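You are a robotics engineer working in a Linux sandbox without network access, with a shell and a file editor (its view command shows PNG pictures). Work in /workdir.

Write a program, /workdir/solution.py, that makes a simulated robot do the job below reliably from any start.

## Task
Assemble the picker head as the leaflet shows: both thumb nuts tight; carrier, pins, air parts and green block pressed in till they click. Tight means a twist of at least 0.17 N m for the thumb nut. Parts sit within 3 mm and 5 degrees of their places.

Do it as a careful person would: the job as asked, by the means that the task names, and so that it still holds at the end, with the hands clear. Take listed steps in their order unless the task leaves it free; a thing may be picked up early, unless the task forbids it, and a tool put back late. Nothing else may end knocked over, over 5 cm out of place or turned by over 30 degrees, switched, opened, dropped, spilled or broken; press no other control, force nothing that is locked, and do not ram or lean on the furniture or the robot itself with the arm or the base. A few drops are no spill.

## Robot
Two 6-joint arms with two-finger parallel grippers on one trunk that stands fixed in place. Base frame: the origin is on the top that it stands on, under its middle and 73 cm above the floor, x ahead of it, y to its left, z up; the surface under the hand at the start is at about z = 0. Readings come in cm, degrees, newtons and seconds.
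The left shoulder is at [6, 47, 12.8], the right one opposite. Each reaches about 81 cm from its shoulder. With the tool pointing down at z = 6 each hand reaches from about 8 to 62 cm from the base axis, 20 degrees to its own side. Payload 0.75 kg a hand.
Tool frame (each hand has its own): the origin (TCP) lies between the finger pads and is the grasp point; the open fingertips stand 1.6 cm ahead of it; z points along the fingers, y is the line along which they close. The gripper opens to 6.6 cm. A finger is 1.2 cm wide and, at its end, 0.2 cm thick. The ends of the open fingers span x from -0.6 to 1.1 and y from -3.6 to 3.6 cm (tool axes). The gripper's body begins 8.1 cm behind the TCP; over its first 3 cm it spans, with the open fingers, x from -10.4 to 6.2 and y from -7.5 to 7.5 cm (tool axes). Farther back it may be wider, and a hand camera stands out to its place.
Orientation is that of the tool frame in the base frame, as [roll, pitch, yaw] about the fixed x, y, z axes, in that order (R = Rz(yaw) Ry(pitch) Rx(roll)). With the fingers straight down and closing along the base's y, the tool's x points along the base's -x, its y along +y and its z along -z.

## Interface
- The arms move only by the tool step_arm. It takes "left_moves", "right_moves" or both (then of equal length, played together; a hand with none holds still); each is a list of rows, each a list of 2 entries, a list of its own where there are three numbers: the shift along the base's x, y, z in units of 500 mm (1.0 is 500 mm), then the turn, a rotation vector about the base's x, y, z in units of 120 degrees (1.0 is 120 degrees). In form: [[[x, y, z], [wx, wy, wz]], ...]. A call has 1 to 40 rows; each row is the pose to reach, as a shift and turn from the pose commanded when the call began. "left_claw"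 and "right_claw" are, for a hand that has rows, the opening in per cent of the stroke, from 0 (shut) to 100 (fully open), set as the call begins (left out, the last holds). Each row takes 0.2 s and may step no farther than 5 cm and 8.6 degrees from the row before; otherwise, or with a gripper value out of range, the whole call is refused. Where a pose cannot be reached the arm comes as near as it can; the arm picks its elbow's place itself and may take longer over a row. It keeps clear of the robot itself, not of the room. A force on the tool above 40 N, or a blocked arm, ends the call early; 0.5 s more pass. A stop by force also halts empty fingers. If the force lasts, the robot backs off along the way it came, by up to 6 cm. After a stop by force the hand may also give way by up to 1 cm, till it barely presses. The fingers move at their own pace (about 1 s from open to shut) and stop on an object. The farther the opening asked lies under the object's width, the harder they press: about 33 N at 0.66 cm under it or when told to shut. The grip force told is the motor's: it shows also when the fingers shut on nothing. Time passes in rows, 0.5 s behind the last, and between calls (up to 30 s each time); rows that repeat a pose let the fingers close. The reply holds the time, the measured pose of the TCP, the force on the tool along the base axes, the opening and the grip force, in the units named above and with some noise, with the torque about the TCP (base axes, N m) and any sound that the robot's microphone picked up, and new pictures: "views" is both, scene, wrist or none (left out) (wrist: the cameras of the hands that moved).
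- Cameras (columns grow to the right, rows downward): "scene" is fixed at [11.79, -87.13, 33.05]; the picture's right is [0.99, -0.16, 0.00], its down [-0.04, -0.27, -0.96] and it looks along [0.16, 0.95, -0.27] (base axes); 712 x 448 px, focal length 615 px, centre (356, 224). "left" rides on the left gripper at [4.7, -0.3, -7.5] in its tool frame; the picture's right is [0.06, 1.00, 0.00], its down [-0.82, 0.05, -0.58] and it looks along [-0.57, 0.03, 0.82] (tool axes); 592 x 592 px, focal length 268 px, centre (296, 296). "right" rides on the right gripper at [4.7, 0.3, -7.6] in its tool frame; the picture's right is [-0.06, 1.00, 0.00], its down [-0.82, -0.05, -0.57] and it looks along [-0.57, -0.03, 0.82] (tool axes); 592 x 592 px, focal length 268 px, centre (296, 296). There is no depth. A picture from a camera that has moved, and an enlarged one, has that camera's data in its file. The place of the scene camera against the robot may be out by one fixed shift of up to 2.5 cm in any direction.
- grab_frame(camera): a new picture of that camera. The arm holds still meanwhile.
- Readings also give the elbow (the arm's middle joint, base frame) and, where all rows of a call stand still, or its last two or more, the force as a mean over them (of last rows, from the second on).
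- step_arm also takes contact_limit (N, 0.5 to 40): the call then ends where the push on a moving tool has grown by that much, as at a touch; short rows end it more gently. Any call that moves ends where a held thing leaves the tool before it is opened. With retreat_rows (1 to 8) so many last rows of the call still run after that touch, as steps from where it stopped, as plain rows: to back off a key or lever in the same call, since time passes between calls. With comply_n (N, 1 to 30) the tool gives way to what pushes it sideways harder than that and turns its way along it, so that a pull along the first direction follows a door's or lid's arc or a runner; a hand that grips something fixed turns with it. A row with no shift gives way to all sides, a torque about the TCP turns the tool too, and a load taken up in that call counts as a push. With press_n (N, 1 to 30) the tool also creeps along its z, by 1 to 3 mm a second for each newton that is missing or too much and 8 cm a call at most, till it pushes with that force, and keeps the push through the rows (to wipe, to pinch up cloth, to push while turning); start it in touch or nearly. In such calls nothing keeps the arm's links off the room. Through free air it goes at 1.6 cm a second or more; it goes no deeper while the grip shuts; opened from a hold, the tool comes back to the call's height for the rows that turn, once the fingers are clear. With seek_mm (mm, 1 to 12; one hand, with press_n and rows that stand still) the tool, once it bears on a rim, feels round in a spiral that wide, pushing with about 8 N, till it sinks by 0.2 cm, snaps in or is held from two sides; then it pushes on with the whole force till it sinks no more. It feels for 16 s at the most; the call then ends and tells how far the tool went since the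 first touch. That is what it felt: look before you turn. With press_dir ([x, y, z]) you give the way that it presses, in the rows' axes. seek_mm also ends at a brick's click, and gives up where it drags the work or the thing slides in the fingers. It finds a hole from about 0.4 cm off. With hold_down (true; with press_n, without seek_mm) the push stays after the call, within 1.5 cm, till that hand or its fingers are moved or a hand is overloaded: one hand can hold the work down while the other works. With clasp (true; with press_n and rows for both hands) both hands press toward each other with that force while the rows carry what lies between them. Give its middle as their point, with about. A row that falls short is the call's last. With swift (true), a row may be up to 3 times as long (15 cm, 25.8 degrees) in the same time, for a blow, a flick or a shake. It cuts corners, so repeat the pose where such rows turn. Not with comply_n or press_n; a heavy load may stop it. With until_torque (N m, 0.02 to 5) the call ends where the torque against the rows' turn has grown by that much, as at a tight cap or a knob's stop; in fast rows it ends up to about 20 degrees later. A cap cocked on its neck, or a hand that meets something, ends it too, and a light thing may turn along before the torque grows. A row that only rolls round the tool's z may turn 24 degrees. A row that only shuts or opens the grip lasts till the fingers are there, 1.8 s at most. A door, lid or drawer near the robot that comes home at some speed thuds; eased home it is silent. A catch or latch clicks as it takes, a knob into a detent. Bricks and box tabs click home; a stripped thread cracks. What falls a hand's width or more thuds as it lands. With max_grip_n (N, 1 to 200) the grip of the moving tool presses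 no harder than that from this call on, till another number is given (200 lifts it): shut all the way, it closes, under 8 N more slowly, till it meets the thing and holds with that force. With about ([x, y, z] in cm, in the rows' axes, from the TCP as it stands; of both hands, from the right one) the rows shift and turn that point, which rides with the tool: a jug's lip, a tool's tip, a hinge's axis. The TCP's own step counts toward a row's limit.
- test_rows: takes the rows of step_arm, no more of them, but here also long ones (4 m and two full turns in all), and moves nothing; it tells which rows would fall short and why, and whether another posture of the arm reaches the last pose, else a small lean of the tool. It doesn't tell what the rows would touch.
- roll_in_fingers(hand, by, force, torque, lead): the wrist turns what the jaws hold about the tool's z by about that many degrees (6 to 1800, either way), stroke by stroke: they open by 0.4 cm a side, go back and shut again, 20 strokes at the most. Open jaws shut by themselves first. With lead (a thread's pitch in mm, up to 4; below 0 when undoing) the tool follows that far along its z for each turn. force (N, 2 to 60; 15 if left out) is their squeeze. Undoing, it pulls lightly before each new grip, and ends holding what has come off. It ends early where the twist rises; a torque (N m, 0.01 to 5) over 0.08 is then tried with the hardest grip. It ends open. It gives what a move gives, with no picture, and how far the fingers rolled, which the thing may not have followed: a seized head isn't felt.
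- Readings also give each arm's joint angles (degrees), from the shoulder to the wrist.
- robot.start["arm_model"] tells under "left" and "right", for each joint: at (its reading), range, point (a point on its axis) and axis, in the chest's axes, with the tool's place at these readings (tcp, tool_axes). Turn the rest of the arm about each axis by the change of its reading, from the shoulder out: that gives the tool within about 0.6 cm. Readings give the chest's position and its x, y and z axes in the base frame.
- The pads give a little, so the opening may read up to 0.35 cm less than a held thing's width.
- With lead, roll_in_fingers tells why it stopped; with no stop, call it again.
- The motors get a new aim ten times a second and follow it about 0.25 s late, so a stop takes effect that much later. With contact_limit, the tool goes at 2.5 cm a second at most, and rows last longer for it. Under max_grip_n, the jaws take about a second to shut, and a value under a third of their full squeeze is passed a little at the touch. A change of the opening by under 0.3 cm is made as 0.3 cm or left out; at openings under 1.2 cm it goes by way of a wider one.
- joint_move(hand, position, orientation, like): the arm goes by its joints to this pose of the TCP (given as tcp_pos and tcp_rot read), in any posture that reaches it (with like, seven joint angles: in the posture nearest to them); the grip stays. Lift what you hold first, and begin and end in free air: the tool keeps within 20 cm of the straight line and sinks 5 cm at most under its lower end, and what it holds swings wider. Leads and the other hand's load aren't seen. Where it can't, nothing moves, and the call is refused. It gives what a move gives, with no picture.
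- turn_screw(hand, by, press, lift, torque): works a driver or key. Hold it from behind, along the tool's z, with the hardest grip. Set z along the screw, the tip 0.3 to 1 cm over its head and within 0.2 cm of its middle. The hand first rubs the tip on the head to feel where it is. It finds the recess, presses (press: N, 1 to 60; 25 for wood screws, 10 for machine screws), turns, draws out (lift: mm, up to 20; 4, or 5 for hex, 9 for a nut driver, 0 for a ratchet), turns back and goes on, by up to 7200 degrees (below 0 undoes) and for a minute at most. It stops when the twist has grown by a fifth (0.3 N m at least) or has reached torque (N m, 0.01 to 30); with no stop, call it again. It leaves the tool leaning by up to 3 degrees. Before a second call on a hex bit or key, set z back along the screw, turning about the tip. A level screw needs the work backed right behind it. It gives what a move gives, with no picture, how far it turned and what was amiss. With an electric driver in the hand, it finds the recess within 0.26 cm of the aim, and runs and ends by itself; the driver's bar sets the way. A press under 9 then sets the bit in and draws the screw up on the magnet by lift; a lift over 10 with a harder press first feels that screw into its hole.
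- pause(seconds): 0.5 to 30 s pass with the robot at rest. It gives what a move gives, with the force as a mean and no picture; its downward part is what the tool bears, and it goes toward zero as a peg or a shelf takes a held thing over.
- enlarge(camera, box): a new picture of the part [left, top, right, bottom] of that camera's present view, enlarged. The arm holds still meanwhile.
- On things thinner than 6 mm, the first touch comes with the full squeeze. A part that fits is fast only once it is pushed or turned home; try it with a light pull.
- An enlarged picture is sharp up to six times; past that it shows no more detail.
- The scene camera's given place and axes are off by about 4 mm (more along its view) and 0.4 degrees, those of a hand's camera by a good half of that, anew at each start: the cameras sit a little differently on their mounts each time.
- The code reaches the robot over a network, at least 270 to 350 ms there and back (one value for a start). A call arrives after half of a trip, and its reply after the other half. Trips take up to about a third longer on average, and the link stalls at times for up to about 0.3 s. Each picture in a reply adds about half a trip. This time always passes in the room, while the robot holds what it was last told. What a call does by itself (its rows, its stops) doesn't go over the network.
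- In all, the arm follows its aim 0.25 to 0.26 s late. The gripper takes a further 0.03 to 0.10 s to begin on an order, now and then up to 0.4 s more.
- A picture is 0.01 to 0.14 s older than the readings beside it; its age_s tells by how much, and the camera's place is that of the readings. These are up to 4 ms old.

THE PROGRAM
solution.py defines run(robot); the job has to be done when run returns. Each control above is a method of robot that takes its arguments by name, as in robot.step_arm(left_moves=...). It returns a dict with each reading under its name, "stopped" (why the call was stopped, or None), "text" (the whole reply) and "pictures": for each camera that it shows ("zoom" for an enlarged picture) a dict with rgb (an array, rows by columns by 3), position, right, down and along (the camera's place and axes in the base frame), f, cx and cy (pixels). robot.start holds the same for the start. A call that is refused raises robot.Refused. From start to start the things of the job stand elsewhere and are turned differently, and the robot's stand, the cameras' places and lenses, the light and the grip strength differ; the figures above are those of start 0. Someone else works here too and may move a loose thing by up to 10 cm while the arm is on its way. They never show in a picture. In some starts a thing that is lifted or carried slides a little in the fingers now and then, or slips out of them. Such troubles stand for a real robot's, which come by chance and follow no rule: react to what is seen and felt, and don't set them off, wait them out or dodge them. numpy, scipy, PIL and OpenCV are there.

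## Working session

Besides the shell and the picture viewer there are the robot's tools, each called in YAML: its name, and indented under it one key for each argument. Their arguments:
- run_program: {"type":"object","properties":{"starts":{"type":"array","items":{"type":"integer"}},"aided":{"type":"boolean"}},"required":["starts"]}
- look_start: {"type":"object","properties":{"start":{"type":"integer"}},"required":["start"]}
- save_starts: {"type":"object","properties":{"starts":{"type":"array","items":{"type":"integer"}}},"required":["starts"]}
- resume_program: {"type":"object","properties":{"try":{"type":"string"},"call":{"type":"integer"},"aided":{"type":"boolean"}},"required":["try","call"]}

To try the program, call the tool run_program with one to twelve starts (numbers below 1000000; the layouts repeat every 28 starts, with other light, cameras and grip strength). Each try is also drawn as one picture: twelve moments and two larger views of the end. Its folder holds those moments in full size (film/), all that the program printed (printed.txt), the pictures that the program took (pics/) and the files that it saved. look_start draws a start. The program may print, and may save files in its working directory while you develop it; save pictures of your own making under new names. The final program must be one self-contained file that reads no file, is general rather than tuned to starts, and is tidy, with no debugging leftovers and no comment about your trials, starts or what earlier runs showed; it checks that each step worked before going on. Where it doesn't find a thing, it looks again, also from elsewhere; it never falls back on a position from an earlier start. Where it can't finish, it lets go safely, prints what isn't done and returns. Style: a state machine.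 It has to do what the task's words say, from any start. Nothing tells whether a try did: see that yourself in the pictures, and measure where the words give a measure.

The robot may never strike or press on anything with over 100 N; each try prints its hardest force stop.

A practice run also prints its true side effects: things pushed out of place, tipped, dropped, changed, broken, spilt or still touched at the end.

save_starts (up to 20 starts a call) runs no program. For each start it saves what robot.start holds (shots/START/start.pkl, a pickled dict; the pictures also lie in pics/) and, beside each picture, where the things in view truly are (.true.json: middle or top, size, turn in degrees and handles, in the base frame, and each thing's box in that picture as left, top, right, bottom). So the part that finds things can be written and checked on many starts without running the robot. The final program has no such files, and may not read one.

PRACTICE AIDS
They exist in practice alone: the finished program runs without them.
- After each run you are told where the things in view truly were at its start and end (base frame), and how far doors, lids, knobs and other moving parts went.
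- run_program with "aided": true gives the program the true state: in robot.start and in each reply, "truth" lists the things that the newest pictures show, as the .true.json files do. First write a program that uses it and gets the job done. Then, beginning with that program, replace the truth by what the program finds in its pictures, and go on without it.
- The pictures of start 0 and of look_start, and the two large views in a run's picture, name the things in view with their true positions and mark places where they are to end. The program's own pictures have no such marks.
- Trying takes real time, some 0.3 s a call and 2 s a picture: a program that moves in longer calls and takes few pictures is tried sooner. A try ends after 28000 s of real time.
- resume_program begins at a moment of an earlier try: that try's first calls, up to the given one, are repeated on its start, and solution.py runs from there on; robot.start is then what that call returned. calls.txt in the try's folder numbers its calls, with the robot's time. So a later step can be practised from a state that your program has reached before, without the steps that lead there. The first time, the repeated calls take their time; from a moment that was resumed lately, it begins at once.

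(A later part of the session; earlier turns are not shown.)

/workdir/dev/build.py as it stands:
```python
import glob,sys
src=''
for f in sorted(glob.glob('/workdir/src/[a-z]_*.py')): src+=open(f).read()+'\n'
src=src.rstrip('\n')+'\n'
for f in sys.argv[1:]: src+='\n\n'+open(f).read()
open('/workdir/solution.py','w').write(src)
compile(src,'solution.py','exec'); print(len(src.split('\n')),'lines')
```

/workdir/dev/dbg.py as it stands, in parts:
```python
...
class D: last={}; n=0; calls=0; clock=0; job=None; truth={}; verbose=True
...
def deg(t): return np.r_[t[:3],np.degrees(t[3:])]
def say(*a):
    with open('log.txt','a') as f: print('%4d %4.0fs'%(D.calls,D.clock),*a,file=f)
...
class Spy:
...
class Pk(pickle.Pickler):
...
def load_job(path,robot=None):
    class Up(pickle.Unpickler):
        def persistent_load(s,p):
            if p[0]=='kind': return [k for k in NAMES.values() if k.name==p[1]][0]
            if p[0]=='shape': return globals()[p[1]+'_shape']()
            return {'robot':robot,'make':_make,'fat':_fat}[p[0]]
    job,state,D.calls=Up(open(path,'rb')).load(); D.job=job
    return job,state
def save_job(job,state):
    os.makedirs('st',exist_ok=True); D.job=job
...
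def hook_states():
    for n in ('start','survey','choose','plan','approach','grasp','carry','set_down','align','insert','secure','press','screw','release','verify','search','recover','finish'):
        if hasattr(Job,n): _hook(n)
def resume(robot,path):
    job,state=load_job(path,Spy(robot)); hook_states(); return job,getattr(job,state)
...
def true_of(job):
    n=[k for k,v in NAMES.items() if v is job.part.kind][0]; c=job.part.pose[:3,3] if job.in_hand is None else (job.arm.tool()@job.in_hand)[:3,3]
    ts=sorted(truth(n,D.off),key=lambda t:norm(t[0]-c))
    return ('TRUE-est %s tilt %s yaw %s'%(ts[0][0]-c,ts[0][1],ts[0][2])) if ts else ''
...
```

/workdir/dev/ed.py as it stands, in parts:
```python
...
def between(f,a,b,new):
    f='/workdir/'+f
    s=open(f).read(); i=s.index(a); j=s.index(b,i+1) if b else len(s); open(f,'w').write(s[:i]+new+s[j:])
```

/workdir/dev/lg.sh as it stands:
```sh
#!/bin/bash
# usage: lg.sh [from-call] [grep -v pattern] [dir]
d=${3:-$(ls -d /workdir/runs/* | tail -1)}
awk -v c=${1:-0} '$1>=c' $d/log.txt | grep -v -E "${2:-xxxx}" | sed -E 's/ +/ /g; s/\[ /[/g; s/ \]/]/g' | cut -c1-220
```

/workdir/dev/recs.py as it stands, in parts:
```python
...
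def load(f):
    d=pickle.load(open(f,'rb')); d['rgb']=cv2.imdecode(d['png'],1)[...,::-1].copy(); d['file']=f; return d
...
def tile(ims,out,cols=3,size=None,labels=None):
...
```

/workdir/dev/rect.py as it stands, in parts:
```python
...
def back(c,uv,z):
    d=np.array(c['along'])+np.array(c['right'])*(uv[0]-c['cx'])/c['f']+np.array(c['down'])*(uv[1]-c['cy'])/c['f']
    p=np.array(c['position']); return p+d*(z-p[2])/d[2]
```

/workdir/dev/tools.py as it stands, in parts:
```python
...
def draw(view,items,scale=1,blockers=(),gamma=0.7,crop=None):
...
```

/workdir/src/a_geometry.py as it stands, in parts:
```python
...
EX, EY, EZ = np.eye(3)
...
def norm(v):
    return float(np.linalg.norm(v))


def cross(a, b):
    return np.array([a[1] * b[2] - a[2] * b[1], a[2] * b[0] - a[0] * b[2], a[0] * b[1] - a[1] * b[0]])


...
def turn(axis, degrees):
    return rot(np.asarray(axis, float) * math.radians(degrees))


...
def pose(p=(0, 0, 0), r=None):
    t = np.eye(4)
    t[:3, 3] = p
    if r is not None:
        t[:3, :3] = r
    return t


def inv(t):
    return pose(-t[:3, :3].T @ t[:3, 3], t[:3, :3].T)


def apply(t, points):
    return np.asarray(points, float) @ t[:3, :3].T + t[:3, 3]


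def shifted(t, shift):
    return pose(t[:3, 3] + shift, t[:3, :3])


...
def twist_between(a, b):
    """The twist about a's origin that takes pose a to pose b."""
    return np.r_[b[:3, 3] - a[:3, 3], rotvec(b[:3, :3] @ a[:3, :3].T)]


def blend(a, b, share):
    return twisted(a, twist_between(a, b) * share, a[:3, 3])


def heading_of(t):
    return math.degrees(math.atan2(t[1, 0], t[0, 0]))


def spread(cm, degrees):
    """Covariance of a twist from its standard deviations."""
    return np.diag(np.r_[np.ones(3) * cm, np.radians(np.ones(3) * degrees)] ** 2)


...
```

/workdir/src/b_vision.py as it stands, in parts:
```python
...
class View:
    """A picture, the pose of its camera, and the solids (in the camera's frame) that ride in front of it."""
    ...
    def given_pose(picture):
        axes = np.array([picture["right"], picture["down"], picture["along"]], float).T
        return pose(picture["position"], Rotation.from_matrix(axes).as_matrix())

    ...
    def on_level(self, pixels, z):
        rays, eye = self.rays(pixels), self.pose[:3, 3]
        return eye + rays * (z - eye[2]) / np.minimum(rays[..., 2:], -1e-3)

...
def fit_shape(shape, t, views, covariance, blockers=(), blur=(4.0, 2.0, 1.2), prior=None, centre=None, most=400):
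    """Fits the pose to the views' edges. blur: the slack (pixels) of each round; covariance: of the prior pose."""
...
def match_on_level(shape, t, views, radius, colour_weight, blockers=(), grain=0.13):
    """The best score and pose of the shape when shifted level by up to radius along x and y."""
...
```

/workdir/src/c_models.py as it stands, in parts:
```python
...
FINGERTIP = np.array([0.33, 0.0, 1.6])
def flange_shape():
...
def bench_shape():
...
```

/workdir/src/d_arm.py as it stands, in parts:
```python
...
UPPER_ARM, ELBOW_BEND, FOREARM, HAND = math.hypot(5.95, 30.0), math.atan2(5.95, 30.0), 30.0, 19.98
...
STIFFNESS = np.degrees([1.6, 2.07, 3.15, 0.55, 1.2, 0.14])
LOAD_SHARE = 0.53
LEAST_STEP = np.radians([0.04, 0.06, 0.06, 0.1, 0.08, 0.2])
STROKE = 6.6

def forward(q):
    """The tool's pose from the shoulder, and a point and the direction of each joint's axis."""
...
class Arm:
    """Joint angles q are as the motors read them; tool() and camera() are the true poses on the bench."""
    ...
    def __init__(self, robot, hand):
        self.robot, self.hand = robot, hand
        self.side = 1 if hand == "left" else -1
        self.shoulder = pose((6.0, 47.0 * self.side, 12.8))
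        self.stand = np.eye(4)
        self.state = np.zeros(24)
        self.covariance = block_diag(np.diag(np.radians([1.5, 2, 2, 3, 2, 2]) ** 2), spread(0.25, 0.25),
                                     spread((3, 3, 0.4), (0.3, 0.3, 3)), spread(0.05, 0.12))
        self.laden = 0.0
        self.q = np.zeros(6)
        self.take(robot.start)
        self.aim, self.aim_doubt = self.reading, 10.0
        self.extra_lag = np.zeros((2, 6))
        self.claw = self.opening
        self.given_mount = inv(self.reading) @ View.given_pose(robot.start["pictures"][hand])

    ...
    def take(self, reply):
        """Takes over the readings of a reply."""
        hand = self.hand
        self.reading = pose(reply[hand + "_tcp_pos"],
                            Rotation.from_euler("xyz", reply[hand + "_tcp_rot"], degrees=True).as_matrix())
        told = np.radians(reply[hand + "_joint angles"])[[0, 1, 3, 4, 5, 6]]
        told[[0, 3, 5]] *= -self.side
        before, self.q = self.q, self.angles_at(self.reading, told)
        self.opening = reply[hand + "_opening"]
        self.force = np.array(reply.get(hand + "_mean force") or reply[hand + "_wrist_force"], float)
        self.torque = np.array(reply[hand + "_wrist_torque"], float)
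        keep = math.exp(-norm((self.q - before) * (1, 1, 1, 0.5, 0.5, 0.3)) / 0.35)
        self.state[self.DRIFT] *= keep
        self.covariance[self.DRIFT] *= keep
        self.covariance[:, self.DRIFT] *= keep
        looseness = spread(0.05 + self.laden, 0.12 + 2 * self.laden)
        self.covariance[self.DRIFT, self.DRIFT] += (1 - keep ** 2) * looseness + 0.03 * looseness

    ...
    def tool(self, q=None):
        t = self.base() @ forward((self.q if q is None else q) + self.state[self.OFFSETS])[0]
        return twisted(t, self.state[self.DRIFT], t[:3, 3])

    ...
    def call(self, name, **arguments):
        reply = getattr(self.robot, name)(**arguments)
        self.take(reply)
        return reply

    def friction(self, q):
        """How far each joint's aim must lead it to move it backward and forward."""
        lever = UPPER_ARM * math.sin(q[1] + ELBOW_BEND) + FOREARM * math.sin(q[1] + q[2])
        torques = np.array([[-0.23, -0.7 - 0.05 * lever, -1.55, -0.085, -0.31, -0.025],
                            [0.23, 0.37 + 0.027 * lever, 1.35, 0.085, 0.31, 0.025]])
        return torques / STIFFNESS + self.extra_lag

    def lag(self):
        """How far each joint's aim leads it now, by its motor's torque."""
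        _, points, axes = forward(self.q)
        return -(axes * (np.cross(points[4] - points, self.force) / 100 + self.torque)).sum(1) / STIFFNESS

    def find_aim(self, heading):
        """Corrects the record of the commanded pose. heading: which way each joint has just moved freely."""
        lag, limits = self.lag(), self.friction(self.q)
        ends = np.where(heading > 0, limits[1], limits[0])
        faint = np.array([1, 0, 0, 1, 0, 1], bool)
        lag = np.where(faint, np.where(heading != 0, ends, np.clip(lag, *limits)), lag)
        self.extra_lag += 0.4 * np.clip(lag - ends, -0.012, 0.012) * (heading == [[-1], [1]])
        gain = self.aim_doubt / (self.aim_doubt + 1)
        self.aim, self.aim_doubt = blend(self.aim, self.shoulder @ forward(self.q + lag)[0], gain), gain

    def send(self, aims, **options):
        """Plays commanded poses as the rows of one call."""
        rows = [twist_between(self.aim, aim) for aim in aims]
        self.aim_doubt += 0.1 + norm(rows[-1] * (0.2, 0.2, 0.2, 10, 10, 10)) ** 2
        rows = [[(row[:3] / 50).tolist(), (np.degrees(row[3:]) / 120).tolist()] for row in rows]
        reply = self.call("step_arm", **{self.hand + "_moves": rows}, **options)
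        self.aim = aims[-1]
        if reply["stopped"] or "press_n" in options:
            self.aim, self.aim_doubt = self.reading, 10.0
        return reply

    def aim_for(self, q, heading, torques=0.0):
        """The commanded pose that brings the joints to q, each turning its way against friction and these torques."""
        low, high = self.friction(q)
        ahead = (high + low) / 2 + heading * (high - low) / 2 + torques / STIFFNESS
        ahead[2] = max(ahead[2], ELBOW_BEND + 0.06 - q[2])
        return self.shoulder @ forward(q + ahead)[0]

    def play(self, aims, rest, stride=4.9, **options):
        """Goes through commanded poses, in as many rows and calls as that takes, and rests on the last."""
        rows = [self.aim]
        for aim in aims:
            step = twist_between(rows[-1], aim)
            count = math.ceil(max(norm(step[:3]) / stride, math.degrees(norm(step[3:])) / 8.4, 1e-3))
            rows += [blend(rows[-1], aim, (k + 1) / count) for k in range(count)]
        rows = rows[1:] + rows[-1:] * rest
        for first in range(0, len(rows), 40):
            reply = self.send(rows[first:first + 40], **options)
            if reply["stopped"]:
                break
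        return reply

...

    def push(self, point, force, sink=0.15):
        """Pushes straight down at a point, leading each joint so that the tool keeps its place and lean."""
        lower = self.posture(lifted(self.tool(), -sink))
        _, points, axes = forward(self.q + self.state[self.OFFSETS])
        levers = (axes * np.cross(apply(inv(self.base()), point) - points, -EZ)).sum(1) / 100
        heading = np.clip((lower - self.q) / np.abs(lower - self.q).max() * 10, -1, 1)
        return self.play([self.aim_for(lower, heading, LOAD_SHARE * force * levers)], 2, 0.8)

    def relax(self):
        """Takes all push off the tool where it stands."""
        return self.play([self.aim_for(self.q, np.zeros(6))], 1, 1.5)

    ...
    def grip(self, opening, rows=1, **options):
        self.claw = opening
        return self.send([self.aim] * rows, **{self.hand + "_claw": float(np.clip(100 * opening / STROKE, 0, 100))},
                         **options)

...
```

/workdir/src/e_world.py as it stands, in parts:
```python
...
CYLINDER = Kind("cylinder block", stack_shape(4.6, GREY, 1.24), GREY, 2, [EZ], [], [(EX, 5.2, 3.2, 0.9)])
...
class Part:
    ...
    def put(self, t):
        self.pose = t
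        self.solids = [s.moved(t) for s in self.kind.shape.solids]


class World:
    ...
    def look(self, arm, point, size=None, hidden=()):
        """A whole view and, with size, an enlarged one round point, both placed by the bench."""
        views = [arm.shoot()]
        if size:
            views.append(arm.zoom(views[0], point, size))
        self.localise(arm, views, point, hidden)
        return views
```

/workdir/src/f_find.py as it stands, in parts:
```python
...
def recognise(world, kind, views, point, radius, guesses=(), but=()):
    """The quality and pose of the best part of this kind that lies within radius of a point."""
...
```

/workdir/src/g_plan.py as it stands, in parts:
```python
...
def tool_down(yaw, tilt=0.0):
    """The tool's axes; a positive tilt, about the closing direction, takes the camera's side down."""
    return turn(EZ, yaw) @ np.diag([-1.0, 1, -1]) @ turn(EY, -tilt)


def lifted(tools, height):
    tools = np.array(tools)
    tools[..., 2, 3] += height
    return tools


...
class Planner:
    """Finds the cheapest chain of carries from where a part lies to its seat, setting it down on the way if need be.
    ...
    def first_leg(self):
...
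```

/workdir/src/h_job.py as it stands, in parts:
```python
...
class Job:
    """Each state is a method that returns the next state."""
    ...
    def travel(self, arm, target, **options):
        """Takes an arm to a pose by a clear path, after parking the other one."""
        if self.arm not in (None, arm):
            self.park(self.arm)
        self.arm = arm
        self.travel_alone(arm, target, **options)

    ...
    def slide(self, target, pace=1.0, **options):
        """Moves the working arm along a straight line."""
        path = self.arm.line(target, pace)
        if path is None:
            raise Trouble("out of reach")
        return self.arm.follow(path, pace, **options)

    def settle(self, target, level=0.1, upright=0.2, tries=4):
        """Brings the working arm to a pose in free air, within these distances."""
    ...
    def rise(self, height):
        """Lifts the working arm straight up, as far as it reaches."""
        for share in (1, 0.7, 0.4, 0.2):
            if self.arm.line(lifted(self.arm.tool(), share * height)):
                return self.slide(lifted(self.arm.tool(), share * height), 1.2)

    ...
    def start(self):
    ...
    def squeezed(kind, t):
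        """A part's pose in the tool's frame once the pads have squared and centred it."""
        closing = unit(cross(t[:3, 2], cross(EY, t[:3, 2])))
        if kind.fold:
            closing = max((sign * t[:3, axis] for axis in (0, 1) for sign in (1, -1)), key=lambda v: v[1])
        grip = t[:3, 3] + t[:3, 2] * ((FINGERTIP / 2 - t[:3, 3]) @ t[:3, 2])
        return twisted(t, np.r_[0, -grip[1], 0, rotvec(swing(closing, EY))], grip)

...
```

View /workdir/pics/a.png

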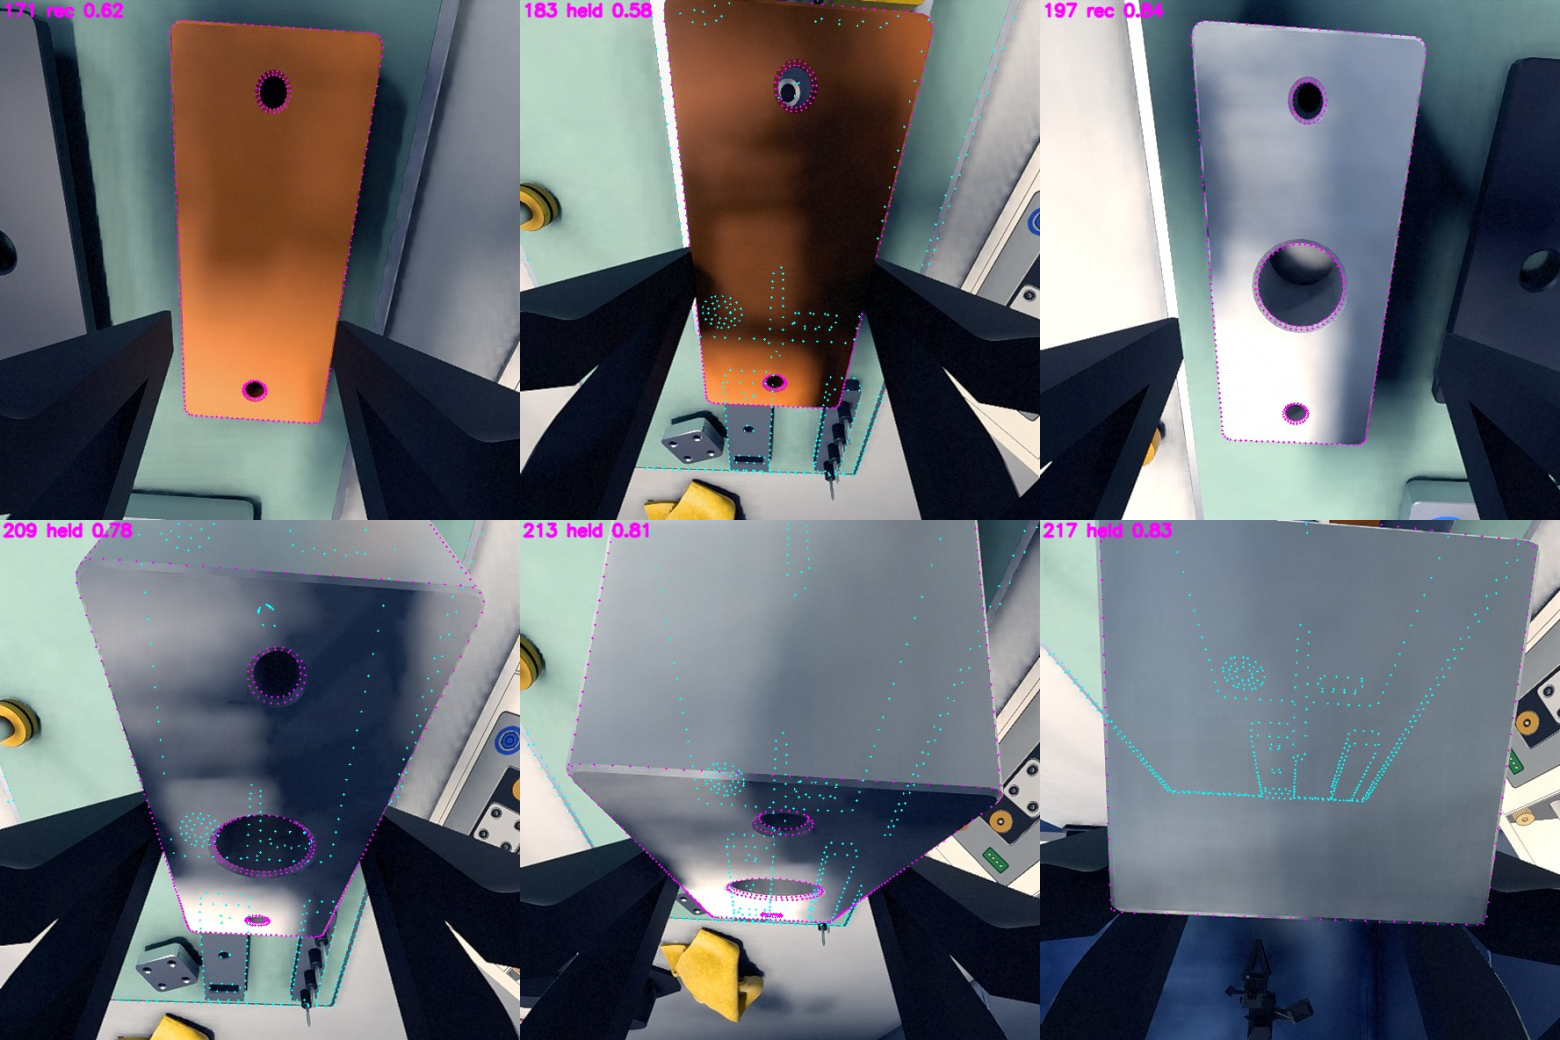

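```bash
cd /workdir && cat > dev/x6.py <<'E'
def run(robot):
    job,state=resume(robot,'/workdir/runs/020_start1/st/0197_grasp.pkl')
    arm,seat=job.arm,job.seat; D.last=robot.start; D.verbose=False
    def st(tag): say(tag,arm.tool()[:3,3],'F',arm.force.round(1),'op',arm.opening,true_of(job))
    for dz,dy in ((-1.6,0),(0,0),(-1.6,0.4),(-0.8,0.2)):
        pick=shifted(job.leg.pick,(0,dy,dz))
        arm.grip(6.6); job.settle(lifted(pick,2.5)); job.settle(pick); arm.grip(0,3)
        job.in_hand=job.squeezed(CYLINDER,inv(arm.tool())@job.part.pose); st('gripped %s %s'%(dz,dy))
        job.rise(2); st('up')
        for k in range(2): arm.call('pause',seconds=3); st('wait')
        job.slide(shifted(arm.tool(),(-4,0,3)),3.5); st('moved')
        job.slide(shifted(arm.tool(),(4,0,-3)),3.5); st('back')
        job.slide(lifted(pick,0.1),0.5,free=False); st('down'); arm.grip(6.6,3); job.in_hand=None; job.rise(4)
        views=job.world.look(arm,job.part.pose[:3,3],15)
        job.part.put(recognise(job.world,CYLINDER,views[-1:],job.part.pose[:3,3],1.5,[job.part.pose],[job.part])[1])
        job.leg=Planner(job.world,job.part,job.seat,2).first_leg()
E
python dev/build.py dev/dbg.py dev/x6.py
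```

```text
1894 lines
```

resume_program:
  try: "020_start1"
  call: 197
  aided: true

```text
start 1: the program ran to its end; ended at 518 s after 65 calls; force stops 0; side effects: none; picture: runs/021_start1/film.png
truly, at the start (base frame, cm): insulating plate middle [37.8, 30.5, 2.0], turned -90.0 degrees; cylinder block middle [21.0, 30.5, 3.1], turned -90.0 degrees; return spring middle [7.3, 3.4, 1.1], turned 7.0 degrees; brass piston middle [18.1, 7.3, 3.5], turned 90.0 degrees; end plate middle [29.4, 30.5, 2.0], turned -90.0 degrees; code reader middle [47.2, -19.6, 1.2], turned 3.0 degrees; thumb nut middle [13.1, 20.8, 0.8], turned 100.0 degrees; thumb nut middle [16.5, -13.6, 1.6], turned -24.0 degrees; pin carrier middle [25.4, -13.8, 2.0], turned -65.0 degrees; gripper pin middle [38.5, -8.0, 3.6], turned -90.0 degrees; gripper pin middle [38.5, -11.0, 3.6], turned -90.0 degrees; gripper pin middle [38.5, -14.0, 3.6], turned -90.0 degrees; gripper pin middle [38.5, -17.0, 3.6], turned -90.0 degrees; air fitting middle [22.1, -20.9, 1.5], turned 137.0 degrees; air silencer middle [18.4, -21.6, 1.5], turned -160.0 degrees; terminal block middle [14.3, -2.6, 1.1], turned 180.0 degrees
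truly, at the end (base frame, cm): insulating plate middle [32.5, 9.1, 3.0], turned -90.0 degrees; cylinder block middle [20.2, 31.3, 3.1], turned -91.0 degrees; return spring middle [7.3, 3.4, 1.1], turned 7.0 degrees; brass piston middle [18.1, 7.3, 3.5], turned 90.0 degrees; end plate middle [29.4, 30.5, 2.0], turned -90.0 degrees; code reader middle [35.1, 17.2, 4.0], turned 90.0 degrees; thumb nut middle [13.1, 20.8, 0.8], turned 100.0 degrees; thumb nut middle [16.5, -13.6, 1.6], turned -24.0 degrees; pin carrier middle [25.4, -13.8, 2.0], turned -65.0 degrees; gripper pin middle [38.5, -8.0, 3.6], turned -90.0 degrees; gripper pin middle [38.5, -11.0, 3.6], turned -90.0 degrees; gripper pin middle [38.5, -14.0, 3.6], turned -90.0 degrees; gripper pin middle [38.5, -17.0, 3.6], turned -90.0 degrees; air fitting middle [28.9, 16.8, 3.5], turned 123.0 degrees; air silencer middle [28.9, 1.2, 3.5], turned 65.0 degrees; terminal block middle [35.1, 0.9, 3.3], turned -90.0 degrees
```

```bash
cd /workdir && dev/lg.sh 0 'PLAN|grip [0-9.]+ -> |localise 0.[6-9]|leg'
```

```text
 204 410s gripped -1.6 0 [-11.53 21.09 3.09] F [5.2 -3.2 2.9] op 5.16 TRUE-est [0.03 0.02 -0.02] tilt 0 yaw -90.0
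 205 411s up [-11.52 21.04 4.93] F [0.9 0.9 -13.1] op 5.16 TRUE-est [0.02 0.07 -0.06] tilt 0 yaw -90.0
 206 415s wait [-11.44 20.92 5.13] F [1.5 -0.9 -12.6] op 5.16 TRUE-est [0.04 0.09 -0.06] tilt 0 yaw -90.0
 207 419s wait [-11.4 20.87 5.22] F [2.4 -2.7 -10.9] op 5.16 TRUE-est [-0. 0.04 -0.05] tilt 0 yaw -90.0
 208 421s moved [-15.61 21.1 7.96] F [6.9 -8.7 -4.6] op 5.16 TRUE-est [0.01 0.01 0.] tilt 0 yaw -90.0
 209 422s back [-11.6 21.05 4.81] F [-7.2 7.3 -3.7] op 5.16 TRUE-est [0.01 0.05 -0.04] tilt 0 yaw -90.0
 210 424s down [-11.59 21.4 3.17] F [-0.9 -0. 5.5] op 5.16 TRUE-est [-0.01 0.01 -0.01] tilt 1 yaw -90.0
 214 428s recognise cylinder block 0.83 [-11.6 21.77 3.09] z[0. -0. 1.] x[1. -0. -0.] cpu 0.4
 219 438s gripped 0 0 [-11.68 21.44 4.84] F [0.5 -0.4 6.5] op 5.16 TRUE-est [-0.03 0.03 0.01] tilt 0 yaw -90.0
 220 439s up [-11.56 21.27 6.76] F [0.8 0.6 -12.9] op 5.16 TRUE-est [-0.04 0.09 -0.02] tilt 0 yaw -90.0
 221 443s wait [-11.51 21.18 6.88] F [1.8 -0.9 -11.8] op 5.16 TRUE-est [0.01 0.08 -0.04] tilt 0 yaw -90.0
 222 447s wait [-11.43 21.11 6.94] F [2.3 -1.8 -10.2] op 5.16 TRUE-est [-0.08 0.05 0.] tilt 0 yaw -90.0
 223 449s moved [-15.48 21.13 9.93] F [4. -4.7 -8.] op 5.16 TRUE-est [-0.03 0.04 0.01] tilt 0 yaw -90.0
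 224 450s back [-11.62 20.87 6.85] F [-7.4 7.4 -4.1] op 5.16 TRUE-est [0.02 0.09 -0.01] tilt 0 yaw -90.0
 225 453s down [-11.73 21.61 4.82] F [-2. -2.2 17.] op 5.16 TRUE-est [0.03 0.04 0.02] tilt 0 yaw -90.0
 229 456s recognise cylinder block 0.83 [-11.73 21.98 3.12] z[0. -0. 1.] x[1. -0.01 -0.] cpu 0.4
 238 472s gripped -1.6 0.4 [-11.58 22.09 3.03] F [-4.3 3. -1.1] op 5.16 TRUE-est [-0.02 0.02 -0.02] tilt 0 yaw -91.0
 239 474s up [-11.74 22.28 4.92] F [-0.6 -0.7 -13.4] op 5.16 TRUE-est [0.04 0.03 -0.] tilt 0 yaw -90.0
 240 478s wait [-11.62 22.22 5.04] F [0.6 -1.1 -12.8] op 5.16 TRUE-est [0.02 -0. -0.02] tilt 0 yaw -90.0
 241 482s wait [-11.58 22.14 5.14] F [1.6 -1.9 -10.7] op 5.16 TRUE-est [-0.02 0.07 -0.03] tilt 0 yaw -90.0
 242 483s moved [-15.72 22.07 7.91] F [7.3 -8.5 -4.2] op 5.16 TRUE-est [0.02 0.04 0.] tilt 0 yaw -91.0
 243 485s back [-11.37 22.1 4.92] F [-7.4 6.5 -3.6] op 5.16 TRUE-est [-0.03 0.02 -0.01] tilt 0 yaw -91.0
 244 487s down [-12.09 22.21 3.13] F [1.9 -0.4 3.6] op 5.16 TRUE-est [-0.01 0. -0.02] tilt 1 yaw -90.0
 248 491s recognise cylinder block 0.83 [-12.11 22.15 3.11] z[0. -0. 1.] x[1. -0.01 -0.] cpu 0.4
 252 499s gripped -0.8 0.2 [-12.11 22.08 3.9] F [-0.1 -0.1 8.4] op 5.16 TRUE-est [-0.09 0.05 -0.01] tilt 0 yaw -90.0
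 253 500s up [-12.11 22.06 5.84] F [-0.4 -0. -13.3] op 5.16 TRUE-est [0.02 0.07 -0.05] tilt 0 yaw -91.0
 254 504s wait [-12.04 21.99 5.94] F [0.8 -1.3 -12.2] op 5.16 TRUE-est [-0.06 0.04 0.05] tilt 0 yaw -91.0
 255 508s wait [-11.99 21.94 6.02] F [1.7 -2.1 -10.4] op 5.16 TRUE-est [-0.02 -0.01 -0.03] tilt 0 yaw -90.0
 256 510s moved [-16.03 22.17 8.94] F [7.2 -8.6 -3.6] op 5.16 TRUE-est [-0.07 0.06 0.05] tilt 0 yaw -90.0
 257 511s back [-11.97 22.06 5.95] F [-7.6 6.9 -4.3] op 5.16 TRUE-est [-0.02 0.06 0.04] tilt 0 yaw -91.0
 258 514s down [-12.23 22.2 3.88] F [0.4 1.7 18.] op 5.16 TRUE-est [-0.06 0.02 0.01] tilt 0 yaw -91.0
 262 517s recognise cylinder block 0.83 [-12.26 22.24 3.11] z[0. -0. 1.] x[1. -0.01 -0.] cpu 0.3
```

```bash
cd /workdir && python - <<'E'
from dev.ed import *
sub('src/d_arm.py','self.laden = 0.0','self.weight = 0.0')
sub('src/d_arm.py','spread(0.05 + self.laden, 0.12 + 2 * self.laden)','spread(0.05, 0.12)')
sub('src/d_arm.py','''        """How far each joint's aim leads it now, by its motor's torque."""
        _, points, axes = forward(self.q)
        return -(axes * (np.cross(points[4] - points, self.force) / 100 + self.torque)).sum(1) / STIFFNESS
''','''        """How far each joint's aim leads it now against its friction, by the force reading."""
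        _, points, axes = forward(self.q)
        force = self.force + self.weight * EZ
        return -(axes * (np.cross(points[4] - points, force) / 100 + self.torque)).sum(1) / STIFFNESS

    def giving(self, q, point=FINGERTIP):
        """How far each joint gives way to a newton that bears down on this point of the tool."""
        t, points, axes = forward(q + self.state[self.OFFSETS])
        return LOAD_SHARE * (axes * np.cross(apply(t, point) - points, -EZ)).sum(1) / 100 / STIFFNESS
''')
sub('src/d_arm.py','''        gain = self.aim_doubt / (self.aim_doubt + 1)
''','''        lag -= self.weight * self.giving(self.q)
        gain = self.aim_doubt / (self.aim_doubt + 1)
''')
between('src/d_arm.py','    def aim_for(','    def play(','''    def aim_for(self, q, heading, extra=0.0):
        """The commanded pose that brings the joints to q, each turning its way against friction and the load."""
        low, high = self.friction(q)
        ahead = (high + low) / 2 + heading * (high - low) / 2 - self.weight * self.giving(q) + extra
        ahead[2] = max(ahead[2], ELBOW_BEND + 0.06 - q[2])
        return self.shoulder @ forward(q + ahead)[0]

''')
between('src/d_arm.py','''        _, points, axes = forward(self.q + self.state[self.OFFSETS])
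        levers''','    def relax(','''        heading = np.clip((lower - self.q) / np.abs(lower - self.q).max() * 10, -1, 1)
        lead = force * self.giving(self.q, apply(inv(self.tool()), point))
        return self.play([self.aim_for(lower, heading, lead)], 2, 0.8)

''')
sub('dev/dbg.py',"    job,state,D.calls=Up(open(path,'rb')).load(); D.job=job\n","    job,state,D.calls=Up(open(path,'rb')).load(); D.job=job\n    for a in job.world.arms: a.__dict__.setdefault('weight',0.0)\n")
E
cat > dev/x6.py <<'E'
def run(robot):
    job,state=resume(robot,'/workdir/runs/020_start1/st/0197_grasp.pkl')
    arm,seat=job.arm,job.seat; D.last=robot.start
    pick=shifted(job.leg.pick,(0,0,-0.8))
    arm.grip(6.6); job.settle(lifted(pick,2.5))
    def st(tag): say(tag,arm.tool()[:3,3],'F',arm.force.round(1),arm.torque)
    job.slide(lifted(pick,4)); 
    for k in range(2): arm.call('pause',seconds=3); st('wait')
    job.settle(pick); arm.grip(0,3); job.part=None
    arm.weight=5.0; Arm.find_aim=lambda *a:None
    for k in range(2):
      for d in ((0,0,4),(0,0,3),(0,0,6),(0,0,5),(0.5,0,5),(0,0,5),(0,0.5,5),(0,0,5),(0,0,7)):
        job.slide(shifted(pick,d))
        if d[2]==4 or d[2]==3:
            for k in range(2): arm.call('pause',seconds=3); st('wait')
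E
python dev/build.py dev/dbg.py dev/x6.py
```

```text
1900 lines
```

resume_program:
  try: "020_start1"
  call: 197

```text
start 1: the program ran to its end; ended at 482 s after 38 calls; force stops 0; side effects: head cylinder is still touched; picture: runs/022_start1/film.png
truly, at the start (base frame, cm): insulating plate middle [37.8, 30.5, 2.0], turned -90.0 degrees; cylinder block middle [21.0, 30.5, 3.1], turned -90.0 degrees; return spring middle [7.3, 3.4, 1.1], turned 7.0 degrees; brass piston middle [18.1, 7.3, 3.5], turned 90.0 degrees; end plate middle [29.4, 30.5, 2.0], turned -90.0 degrees; code reader middle [47.2, -19.6, 1.2], turned 3.0 degrees; thumb nut middle [13.1, 20.8, 0.8], turned 100.0 degrees; thumb nut middle [16.5, -13.6, 1.6], turned -24.0 degrees; pin carrier middle [25.4, -13.8, 2.0], turned -65.0 degrees; gripper pin middle [38.5, -8.0, 3.6], turned -90.0 degrees; gripper pin middle [38.5, -11.0, 3.6], turned -90.0 degrees; gripper pin middle [38.5, -14.0, 3.6], turned -90.0 degrees; gripper pin middle [38.5, -17.0, 3.6], turned -90.0 degrees; air fitting middle [22.1, -20.9, 1.5], turned 137.0 degrees; air silencer middle [18.4, -21.6, 1.5], turned -160.0 degrees; terminal block middle [14.3, -2.6, 1.1], turned 180.0 degrees
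truly, at the end (base frame, cm): insulating plate middle [32.5, 9.1, 3.0], turned -90.0 degrees; cylinder block middle [21.1, 30.4, 10.1], turned -90.0 degrees; return spring middle [7.3, 3.4, 1.1], turned 7.0 degrees; brass piston middle [18.1, 7.3, 3.5], turned 90.0 degrees; end plate middle [29.4, 30.5, 2.0], turned -90.0 degrees; code reader middle [35.1, 17.2, 4.0], turned 90.0 degrees; thumb nut middle [13.1, 20.8, 0.8], turned 100.0 degrees; thumb nut middle [16.5, -13.6, 1.6], turned -24.0 degrees; pin carrier middle [25.4, -13.8, 2.0], turned -65.0 degrees; gripper pin middle [38.5, -8.0, 3.6], turned -90.0 degrees; gripper pin middle [38.5, -11.0, 3.6], turned -90.0 degrees; gripper pin middle [38.5, -14.0, 3.6], turned -90.0 degrees; gripper pin middle [38.5, -17.0, 3.6], turned -90.0 degrees; air fitting middle [28.9, 16.8, 3.5], turned 123.0 degrees; air silencer middle [28.9, 1.2, 3.5], turned 65.0 degrees; terminal block middle [35.1, 0.9, 3.3], turned -90.0 degrees
```

```bash
cd /workdir && dev/lg.sh 0 'PLAN|grip [0-9.]+ -> |localise 0.[6-9]|leg'
```

```text
 199 401s slide [-11.51 21.15 6.42] err [-0.22 -0.03 0.02 -0.47 -0.29 -0.14] F [2. -1. 6.] 
 200 402s slide [-11.51 21.15 6.42] err [-0.09 -0.04 0.2 -0.07 0.1 0.19] F [-7. 6. -3.] 
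 201 404s slide [-11.51 21.15 6.42] err [-0.02 0.12 -0.1 -0.06 0.12 0.17] F [-0. -2. 6.] 
 202 405s slide [-11.51 21.15 6.42] err [0.04 0.04 0.03 0.13 -0.18 0.28] F [-3. 4. -5.] 
 203 407s slide [-11.51 21.15 7.92] err [0.09 -0.14 0.04 0.19 -0.04 -0.1] F [-1. -0. -9.] 
 204 411s wait [-11.36 20.94 8.08] F [0.8 -1.7 -7.5] [-0.13 -0.22 0.01]
 205 415s wait [-11.27 20.9 8.15] F [0.9 -2.2 -6.] [0.08 -0.06 0.01]
 206 417s slide [-11.51 21.15 3.92] err [-0.17 -0.02 0.07 0.03 0.02 0.1] F [2. -1. 6.] 
 207 418s slide [-11.51 21.15 3.92] err [0.1 -0.13 0.16 -0.14 -0.18 -0.4] F [-8. 6. 0.] 
 208 420s slide [-11.51 21.15 3.92] err [0.09 -0. 0.02 0.13 -0.08 0.3] F [1. 0. 4.] 
 210 424s slide [-11.51 21.15 7.92] err [0.12 -0.01 0.05 -0.19 -0.15 0.01] F [-0. -1. -13.] 
 211 428s wait [-11.29 21.09 8.1] F [0.1 -1.7 -12.] [-0.26 -0.12 0.11]
 212 432s wait [-11.23 21.02 8.18] F [1.3 -2.6 -10.] [-0.19 -0.06 0.08]
 213 433s slide [-11.51 21.15 6.92] err [-0.01 0.16 -0.02 -0.32 -0.31 -0.08] F [2. 0. 3.] 
 214 437s wait [-11.58 21.36 6.81] F [0.5 1.2 1.6] [0.1 0.09 -0.06]
 215 441s wait [-11.62 21.38 6.76] F [-0.8 2.2 0.2] [0.09 0.07 -0.07]
 216 443s slide [-11.51 21.15 9.92] err [0.18 -0.08 -0.09 -0.13 -0.1 -0.24] F [0. -0. -12.] 
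 217 444s slide [-11.51 21.15 8.92] err [0.04 0.04 -0.01 -0.36 -0.18 -0.01] F [2. -1. 3.] 
 218 446s slide [-11.01 21.15 8.92] err [0.16 -0.03 -0.01 -0.13 -0.17 0.09] F [-8. 6. -7.] 
 219 447s slide [-11.51 21.15 8.92] err [0.16 0.02 -0.11 0.03 -0.07 0.09] F [9. -8. -5.] 
 220 449s slide [-11.51 21.65 8.92] err [0.06 0.01 0.02 -0.04 -0.07 0.2] F [8. -9. -5.] 
 221 450s slide [-11.51 21.15 8.92] err [0.09 -0.21 0.08 -0.47 -0.29 0.09] F [-5. 7. -4.] 
 222 452s slide [-11.51 21.15 10.92] err [0.15 -0.16 -0.13 -0.43 -0.24 0.33] F [-1. -1. -12.] 
 223 454s slide [-11.51 21.15 7.92] err [0.05 0.01 0.01 -0.31 -0.25 0.31] F [1. -1. 3.] 
 224 458s wait [-11.5 21.21 7.83] F [0.2 0.3 2.] [0.18 0.19 0.02]
 225 462s wait [-11.54 21.25 7.76] F [-0.5 0.9 0.9] [0.11 0.15 0.01]
 226 463s slide [-11.51 21.15 6.92] err [0.11 -0.09 -0.01 -0.14 -0.01 0.03] F [1. -0. 3.] 
 227 467s wait [-11.45 21.12 6.83] F [0.8 0.3 2.7] [0.19 0.18 0.03]
 228 471s wait [-11.54 21.15 6.72] F [1.9 -0.9 1.3] [0.1 0.2 0.04]
 229 473s slide [-11.51 21.15 9.92] err [0.22 -0.1 0.01 -0.23 -0.01 0.07] F [-0. -1. -13.] 
 230 474s slide [-11.51 21.15 8.92] err [0.22 0.02 -0.04 -0.45 -0.18 -0.02] F [0. -1. 3.] 
 231 476s slide [-11.01 21.15 8.92] err [0.34 0.08 -0.02 -0.21 -0.17 0.09] F [-8. 7. -7.] 
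 232 478s slide [-11.51 21.15 8.92] err [0.24 0.11 -0.11 -0.05 0.03 -0.01] F [9. -8. -5.] 
 233 479s slide [-11.51 21.65 8.92] err [0.09 -0.03 -0.18 -0.04 0.03 0.09] F [8. -10. -4.] 
 234 480s slide [-11.51 21.15 8.92] err [0.12 -0.01 -0.04 -0.16 -0.08 -0.01] F [-6. 8. -5.] 
 235 482s slide [-11.51 21.15 10.92] err [0.12 -0.12 -0.07 -0.21 -0.04 -0.05] F [1. 0. -13.] 
```

```bash
cd /workdir && python - <<'E'
from dev.ed import *
between('src/d_arm.py','    def find_aim(','    def send(','''    def find_aim(self, heading):
        """Corrects the record of the commanded pose, once the joints have moved freely this way and come to rest."""
        lag, limits = self.lag(), self.friction(self.q)
        middle = limits.mean(0)
        faint = np.array([1, 0, 0, 1, 0, 1], bool)
        lag = np.where(faint, np.where(heading != 0, middle, np.clip(lag, *limits)), lag)
        self.extra_lag += 0.4 * np.clip(lag - middle, -0.012, 0.012) * (heading == [[-1], [1]])
        lag -= self.weight * self.giving(self.q)
        gain = self.aim_doubt / (self.aim_doubt + 1)
        self.aim, self.aim_doubt = blend(self.aim, self.shoulder @ forward(self.q + lag)[0], gain), gain

''')
between('src/d_arm.py','    def play(','    def push(','''    def play(self, aims, stride=4.9, **options):
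        """Goes through commanded poses, in as many rows and calls as that takes."""
        rows = [self.aim]
        for aim in aims:
            step = twist_between(rows[-1], aim)
            count = math.ceil(max(norm(step[:3]) / stride, math.degrees(norm(step[3:])) / 8.4, 1e-3))
            rows += [blend(rows[-1], aim, (k + 1) / count) for k in range(count)]
        for first in range(1, len(rows), 40):
            reply = self.send(rows[first:first + 40], **options)
            if reply["stopped"]:
                break
        return reply

    def follow(self, path, pace=3.5, free=True, **options):
        """Moves through joint angles. Each joint's aim runs ahead of it by as much as its friction holds it back.

        In free air that lead is taken off at the end, or the joints would creep on.
        """
        aims, q, before = [], self.q, self.q
        for goal in path:
            heading = np.sign(goal - q) * (np.abs(goal - q) > LEAST_STEP)
            q = np.where(heading != 0, goal, q)
            aims.append(self.aim_for(q, heading))
        aims += aims[-1:] * REST + [self.aim_for(q, np.zeros(6))] * free
        reply = self.play(aims, min(1.35 * pace + 1, 4.9), **options)
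        if free and not reply["stopped"]:
            self.find_aim(heading * (np.abs(self.q - before) > np.radians(0.2)))
        return reply

''')
sub('src/d_arm.py','[self.aim_for(lower, heading, lead)], 2, 0.8)','[self.aim_for(lower, heading, lead)] * 3, 0.8)')
sub('src/d_arm.py','np.zeros(6))], 1, 1.5)','np.zeros(6))] * 2, 1.5)')
sub('src/d_arm.py','LOAD_SHARE = 0.53\n','LOAD_SHARE = 0.53\nREST = 3\n')
E
cat > dev/x6.py <<'E'
def run(robot):
    global REST
    hook_states(); job=D.job=Job(Spy(robot)); job.start(); D.verbose=False
    rng=np.random.default_rng(1)
    for arm in job.world.arms[::-1]:
      for REST,tilt in ((2,0),(3,0),(5,0),(3,35)):
        T=pose((-3,-3*arm.side,15),tool_down(-90*arm.side,tilt)); job.travel(arm,T); e0=twist_between(T,arm.tool())
        E=[];M=[];F=[]
        for k in range(14):
            big=k%4==0
            t=shifted(T,rng.normal(size=3)*(1.5 if big else 0.15)); job.slide(t); (M if big or k%4==1 else E).append(deg(twist_between(t,arm.tool()))); F.append(arm.force)
        a=arm.tool(); arm.call('pause',seconds=3)
        say(arm.hand,REST,tilt,'first',deg(e0),'small',np.sqrt(np.mean(np.square(E),0)),'big',np.sqrt(np.mean(np.square(M),0)),'F',np.mean(F,0).round(1),np.std(F,0).round(1),'creep',twist_between(a,arm.tool())[:3])
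      say(np.degrees(arm.extra_lag))
Job.survey=None
E
sed -i 's/if hasattr(Job,n): _hook/if getattr(Job,n,None): _hook/' dev/dbg.py; python dev/build.py dev/dbg.py dev/x6.py
```

```text
1904 lines
```

run_program:
  starts: [1,11]

```text
start 1: the program crashed; ended at 52 s after 25 calls; force stops 0; side effects: none; picture: runs/023_start1/film.png
truly, at the start (base frame, cm): insulating plate middle [37.8, 30.5, 2.0], turned -90.0 degrees; cylinder block middle [21.0, 30.5, 3.1], turned -90.0 degrees; return spring middle [7.3, 3.4, 1.1], turned 7.0 degrees; brass piston middle [18.1, 7.3, 3.5], turned 90.0 degrees; end plate middle [29.4, 30.5, 2.0], turned -90.0 degrees; code reader middle [47.2, -19.6, 1.2], turned 3.0 degrees; thumb nut middle [13.1, 20.8, 0.8], turned 100.0 degrees; thumb nut middle [16.5, -13.6, 1.6], turned -24.0 degrees; pin carrier middle [25.4, -13.8, 2.0], turned -65.0 degrees; gripper pin middle [38.5, -8.0, 3.6], turned -90.0 degrees; gripper pin middle [38.5, -11.0, 3.6], turned -90.0 degrees; gripper pin middle [38.5, -14.0, 3.6], turned -90.0 degrees; gripper pin middle [38.5, -17.0, 3.6], turned -90.0 degrees; air fitting middle [22.1, -20.9, 1.5], turned 137.0 degrees; air silencer middle [18.4, -21.6, 1.5], turned -160.0 degrees; terminal block middle [14.3, -2.6, 1.1], turned 180.0 degrees
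truly, at the end (base frame, cm): insulating plate middle [37.8, 30.5, 2.0], turned -90.0 degrees; cylinder block middle [21.0, 30.5, 3.1], turned -90.0 degrees; return spring middle [7.3, 3.4, 1.1], turned 7.0 degrees; brass piston middle [18.1, 7.3, 3.5], turned 90.0 degrees; end plate middle [29.4, 30.5, 2.0], turned -90.0 degrees; code reader middle [47.2, -19.6, 1.2], turned 3.0 degrees; thumb nut middle [13.1, 20.8, 0.8], turned 100.0 degrees; thumb nut middle [16.5, -13.6, 1.6], turned -24.0 degrees; pin carrier middle [25.4, -13.8, 2.0], turned -65.0 degrees; gripper pin middle [38.5, -8.0, 3.6], turned -90.0 degrees; gripper pin middle [38.5, -11.0, 3.6], turned -90.0 degrees; gripper pin middle [38.5, -14.0, 3.6], turned -90.0 degrees; gripper pin middle [38.5, -17.0, 3.6], turned -90.0 degrees; air fitting middle [22.1, -20.9, 1.5], turned 137.0 degrees; air silencer middle [18.4, -21.6, 1.5], turned -160.0 degrees; terminal block middle [14.3, -2.6, 1.1], turned 180.0 degrees
Traceback (most recent call last):
  File "solution.py", line 1895, in run
    T=pose((-3,-3*arm.side,15),tool_down(-90*arm.side,tilt)); job.travel(arm,T); e0=twist_between(T,arm.tool())
                                                              ~~~~~~~~~~^^^^^^^
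  File "solution.py", line 1573, in travel
    self.travel_alone(arm, target, **options)
    ~~~~~~~~~~~~~~~~~^^^^^^^^^^^^^^^^^^^^^^^^
  File "solution.py", line 1580, in travel_alone
    raise Trouble("no clear path")
<run_path>.Trouble: no clear path

start 11: the program crashed; ended at 8 s after 3 calls; force stops 0; side effects: none; picture: runs/023_start11/film.png
truly, at the start (base frame, cm): insulating plate middle [47.8, 25.5, 2.0], turned -90.0 degrees; cylinder block middle [28.6, 25.9, 3.1], turned 149.0 degrees; return spring middle [32.2, 4.2, 1.9], turned 23.0 degrees; brass piston middle [26.4, 9.3, 3.5], turned -144.0 degrees; end plate middle [39.4, 25.5, 2.0], turned -90.0 degrees; code reader middle [35.5, -17.9, 3.4], turned 174.0 degrees; thumb nut middle [18.6, 8.6, 0.8], turned 76.0 degrees; thumb nut middle [43.8, -23.3, 1.6], turned 75.0 degrees; pin carrier middle [32.6, -25.1, 2.0], turned -128.0 degrees; gripper pin middle [48.5, -13.0, 3.6], turned -90.0 degrees; gripper pin middle [48.5, -16.0, 3.6], turned -90.0 degrees; gripper pin middle [48.5, -19.0, 3.6], turned -90.0 degrees; gripper pin middle [48.5, -22.0, 3.6], turned -90.0 degrees; air fitting middle [31.0, -19.5, 1.5], turned -173.0 degrees; air silencer middle [45.3, -10.6, 1.5], turned -76.0 degrees; terminal block middle [51.4, -28.1, 1.1], turned -133.0 degrees
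truly, at the end (base frame, cm): insulating plate middle [47.8, 25.5, 2.0], turned -90.0 degrees; cylinder block middle [28.6, 25.9, 3.1], turned 149.0 degrees; return spring middle [32.2, 4.2, 1.9], turned 23.0 degrees; brass piston middle [26.4, 9.3, 3.5], turned -144.0 degrees; end plate middle [39.4, 25.5, 2.0], turned -90.0 degrees; code reader middle [35.5, -17.9, 3.4], turned 174.0 degrees; thumb nut middle [18.6, 8.6, 0.8], turned 76.0 degrees; pin carrier middle [32.6, -25.1, 2.0], turned -128.0 degrees; gripper pin middle [48.5, -13.0, 3.6], turned -90.0 degrees; gripper pin middle [48.5, -16.0, 3.6], turned -90.0 degrees; gripper pin middle [48.5, -19.0, 3.6], turned -90.0 degrees; gripper pin middle [48.5, -22.0, 3.6], turned -90.0 degrees; air fitting middle [31.0, -19.5, 1.5], turned -173.0 degrees; air silencer middle [45.3, -10.6, 1.5], turned -76.0 degrees; terminal block middle [51.4, -28.1, 1.1], turned -133.0 degrees; picker parts board middle [39.0, 4.0, 1.1], turned -90.0 degrees
Traceback (most recent call last):
  File "solution.py", line 1891, in run
    hook_states(); job=D.job=Job(Spy(robot)); job.start(); D.verbose=False
                                              ~~~~~~~~~^^
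  File "solution.py", line 1865, in g
    return f(s)
  File "solution.py", line 1619, in start
    raise Trouble("the flange is not to be seen")
<run_path>.Trouble: the flange is not to be seen
```

```bash
cd /workdir && for d in runs/023*; do grep -A1 -E "first|\[\[" $d/log.txt | sed -E 's/ +/ /g; s/\[ /[/g'; done
```

```text
(no output)
```

```bash
cd /workdir && ls runs/023_start11/pics; cat > t.py <<'E'
from dev.tools import *
import time
c=cam(sorted(glob.glob('runs/023_start11/pics/*right.png'))[-1]); v=View(c,View.given_pose(c))
fl,b=flange_shape(),bench_shape()
middles = v.on_level([(u, w) for u in (120, 296, 472) for w in (60, 200, 340)], 0)
ms=sorted([match_on_level(fl,pose(p,turn(EZ,y)),[v],12,0.4,grain=0.4) for p in middles for y in (-8,0,8)],key=lambda m:-m[0])
for s,t in ms[:5]:
    f=fit_shape(b,t,[v],spread(1.5,4),blur=(6,5,4,3,2,1.5)); print('%.2f'%s,t[:3,3],heading_of(t),'%.2f'%f.score,f.pose[:3,3])
tile([draw(v,[(b,pose((42.5,4,0))),(fl,ms[0][1])],1.5)],'pics/a.png',1)
E
python t.py
```

```text
000_left.json
000_left.png
000_right.json
000_right.png
000_scene.json
000_scene.png
004_right.json
004_right.png
0.48 [ 35.035 -24.321   0.   ] 8.0 0.21 [ 35.969 -25.097  -0.877]
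0.46 [ 35.035 -25.521   0.   ] 0.0 0.24 [ 34.548 -25.885  -1.113]
0.42 [ 44.336 -10.535   0.   ] -8.0 0.29 [45.652 -9.9   -0.55 ]
0.40 [42.736 -9.735  0.   ] 0.0 0.43 [42.636 -9.737  0.354]
0.40 [ 39.835 -26.321   0.   ] -8.0 0.31 [ 41.054 -26.755  -0.226]
```

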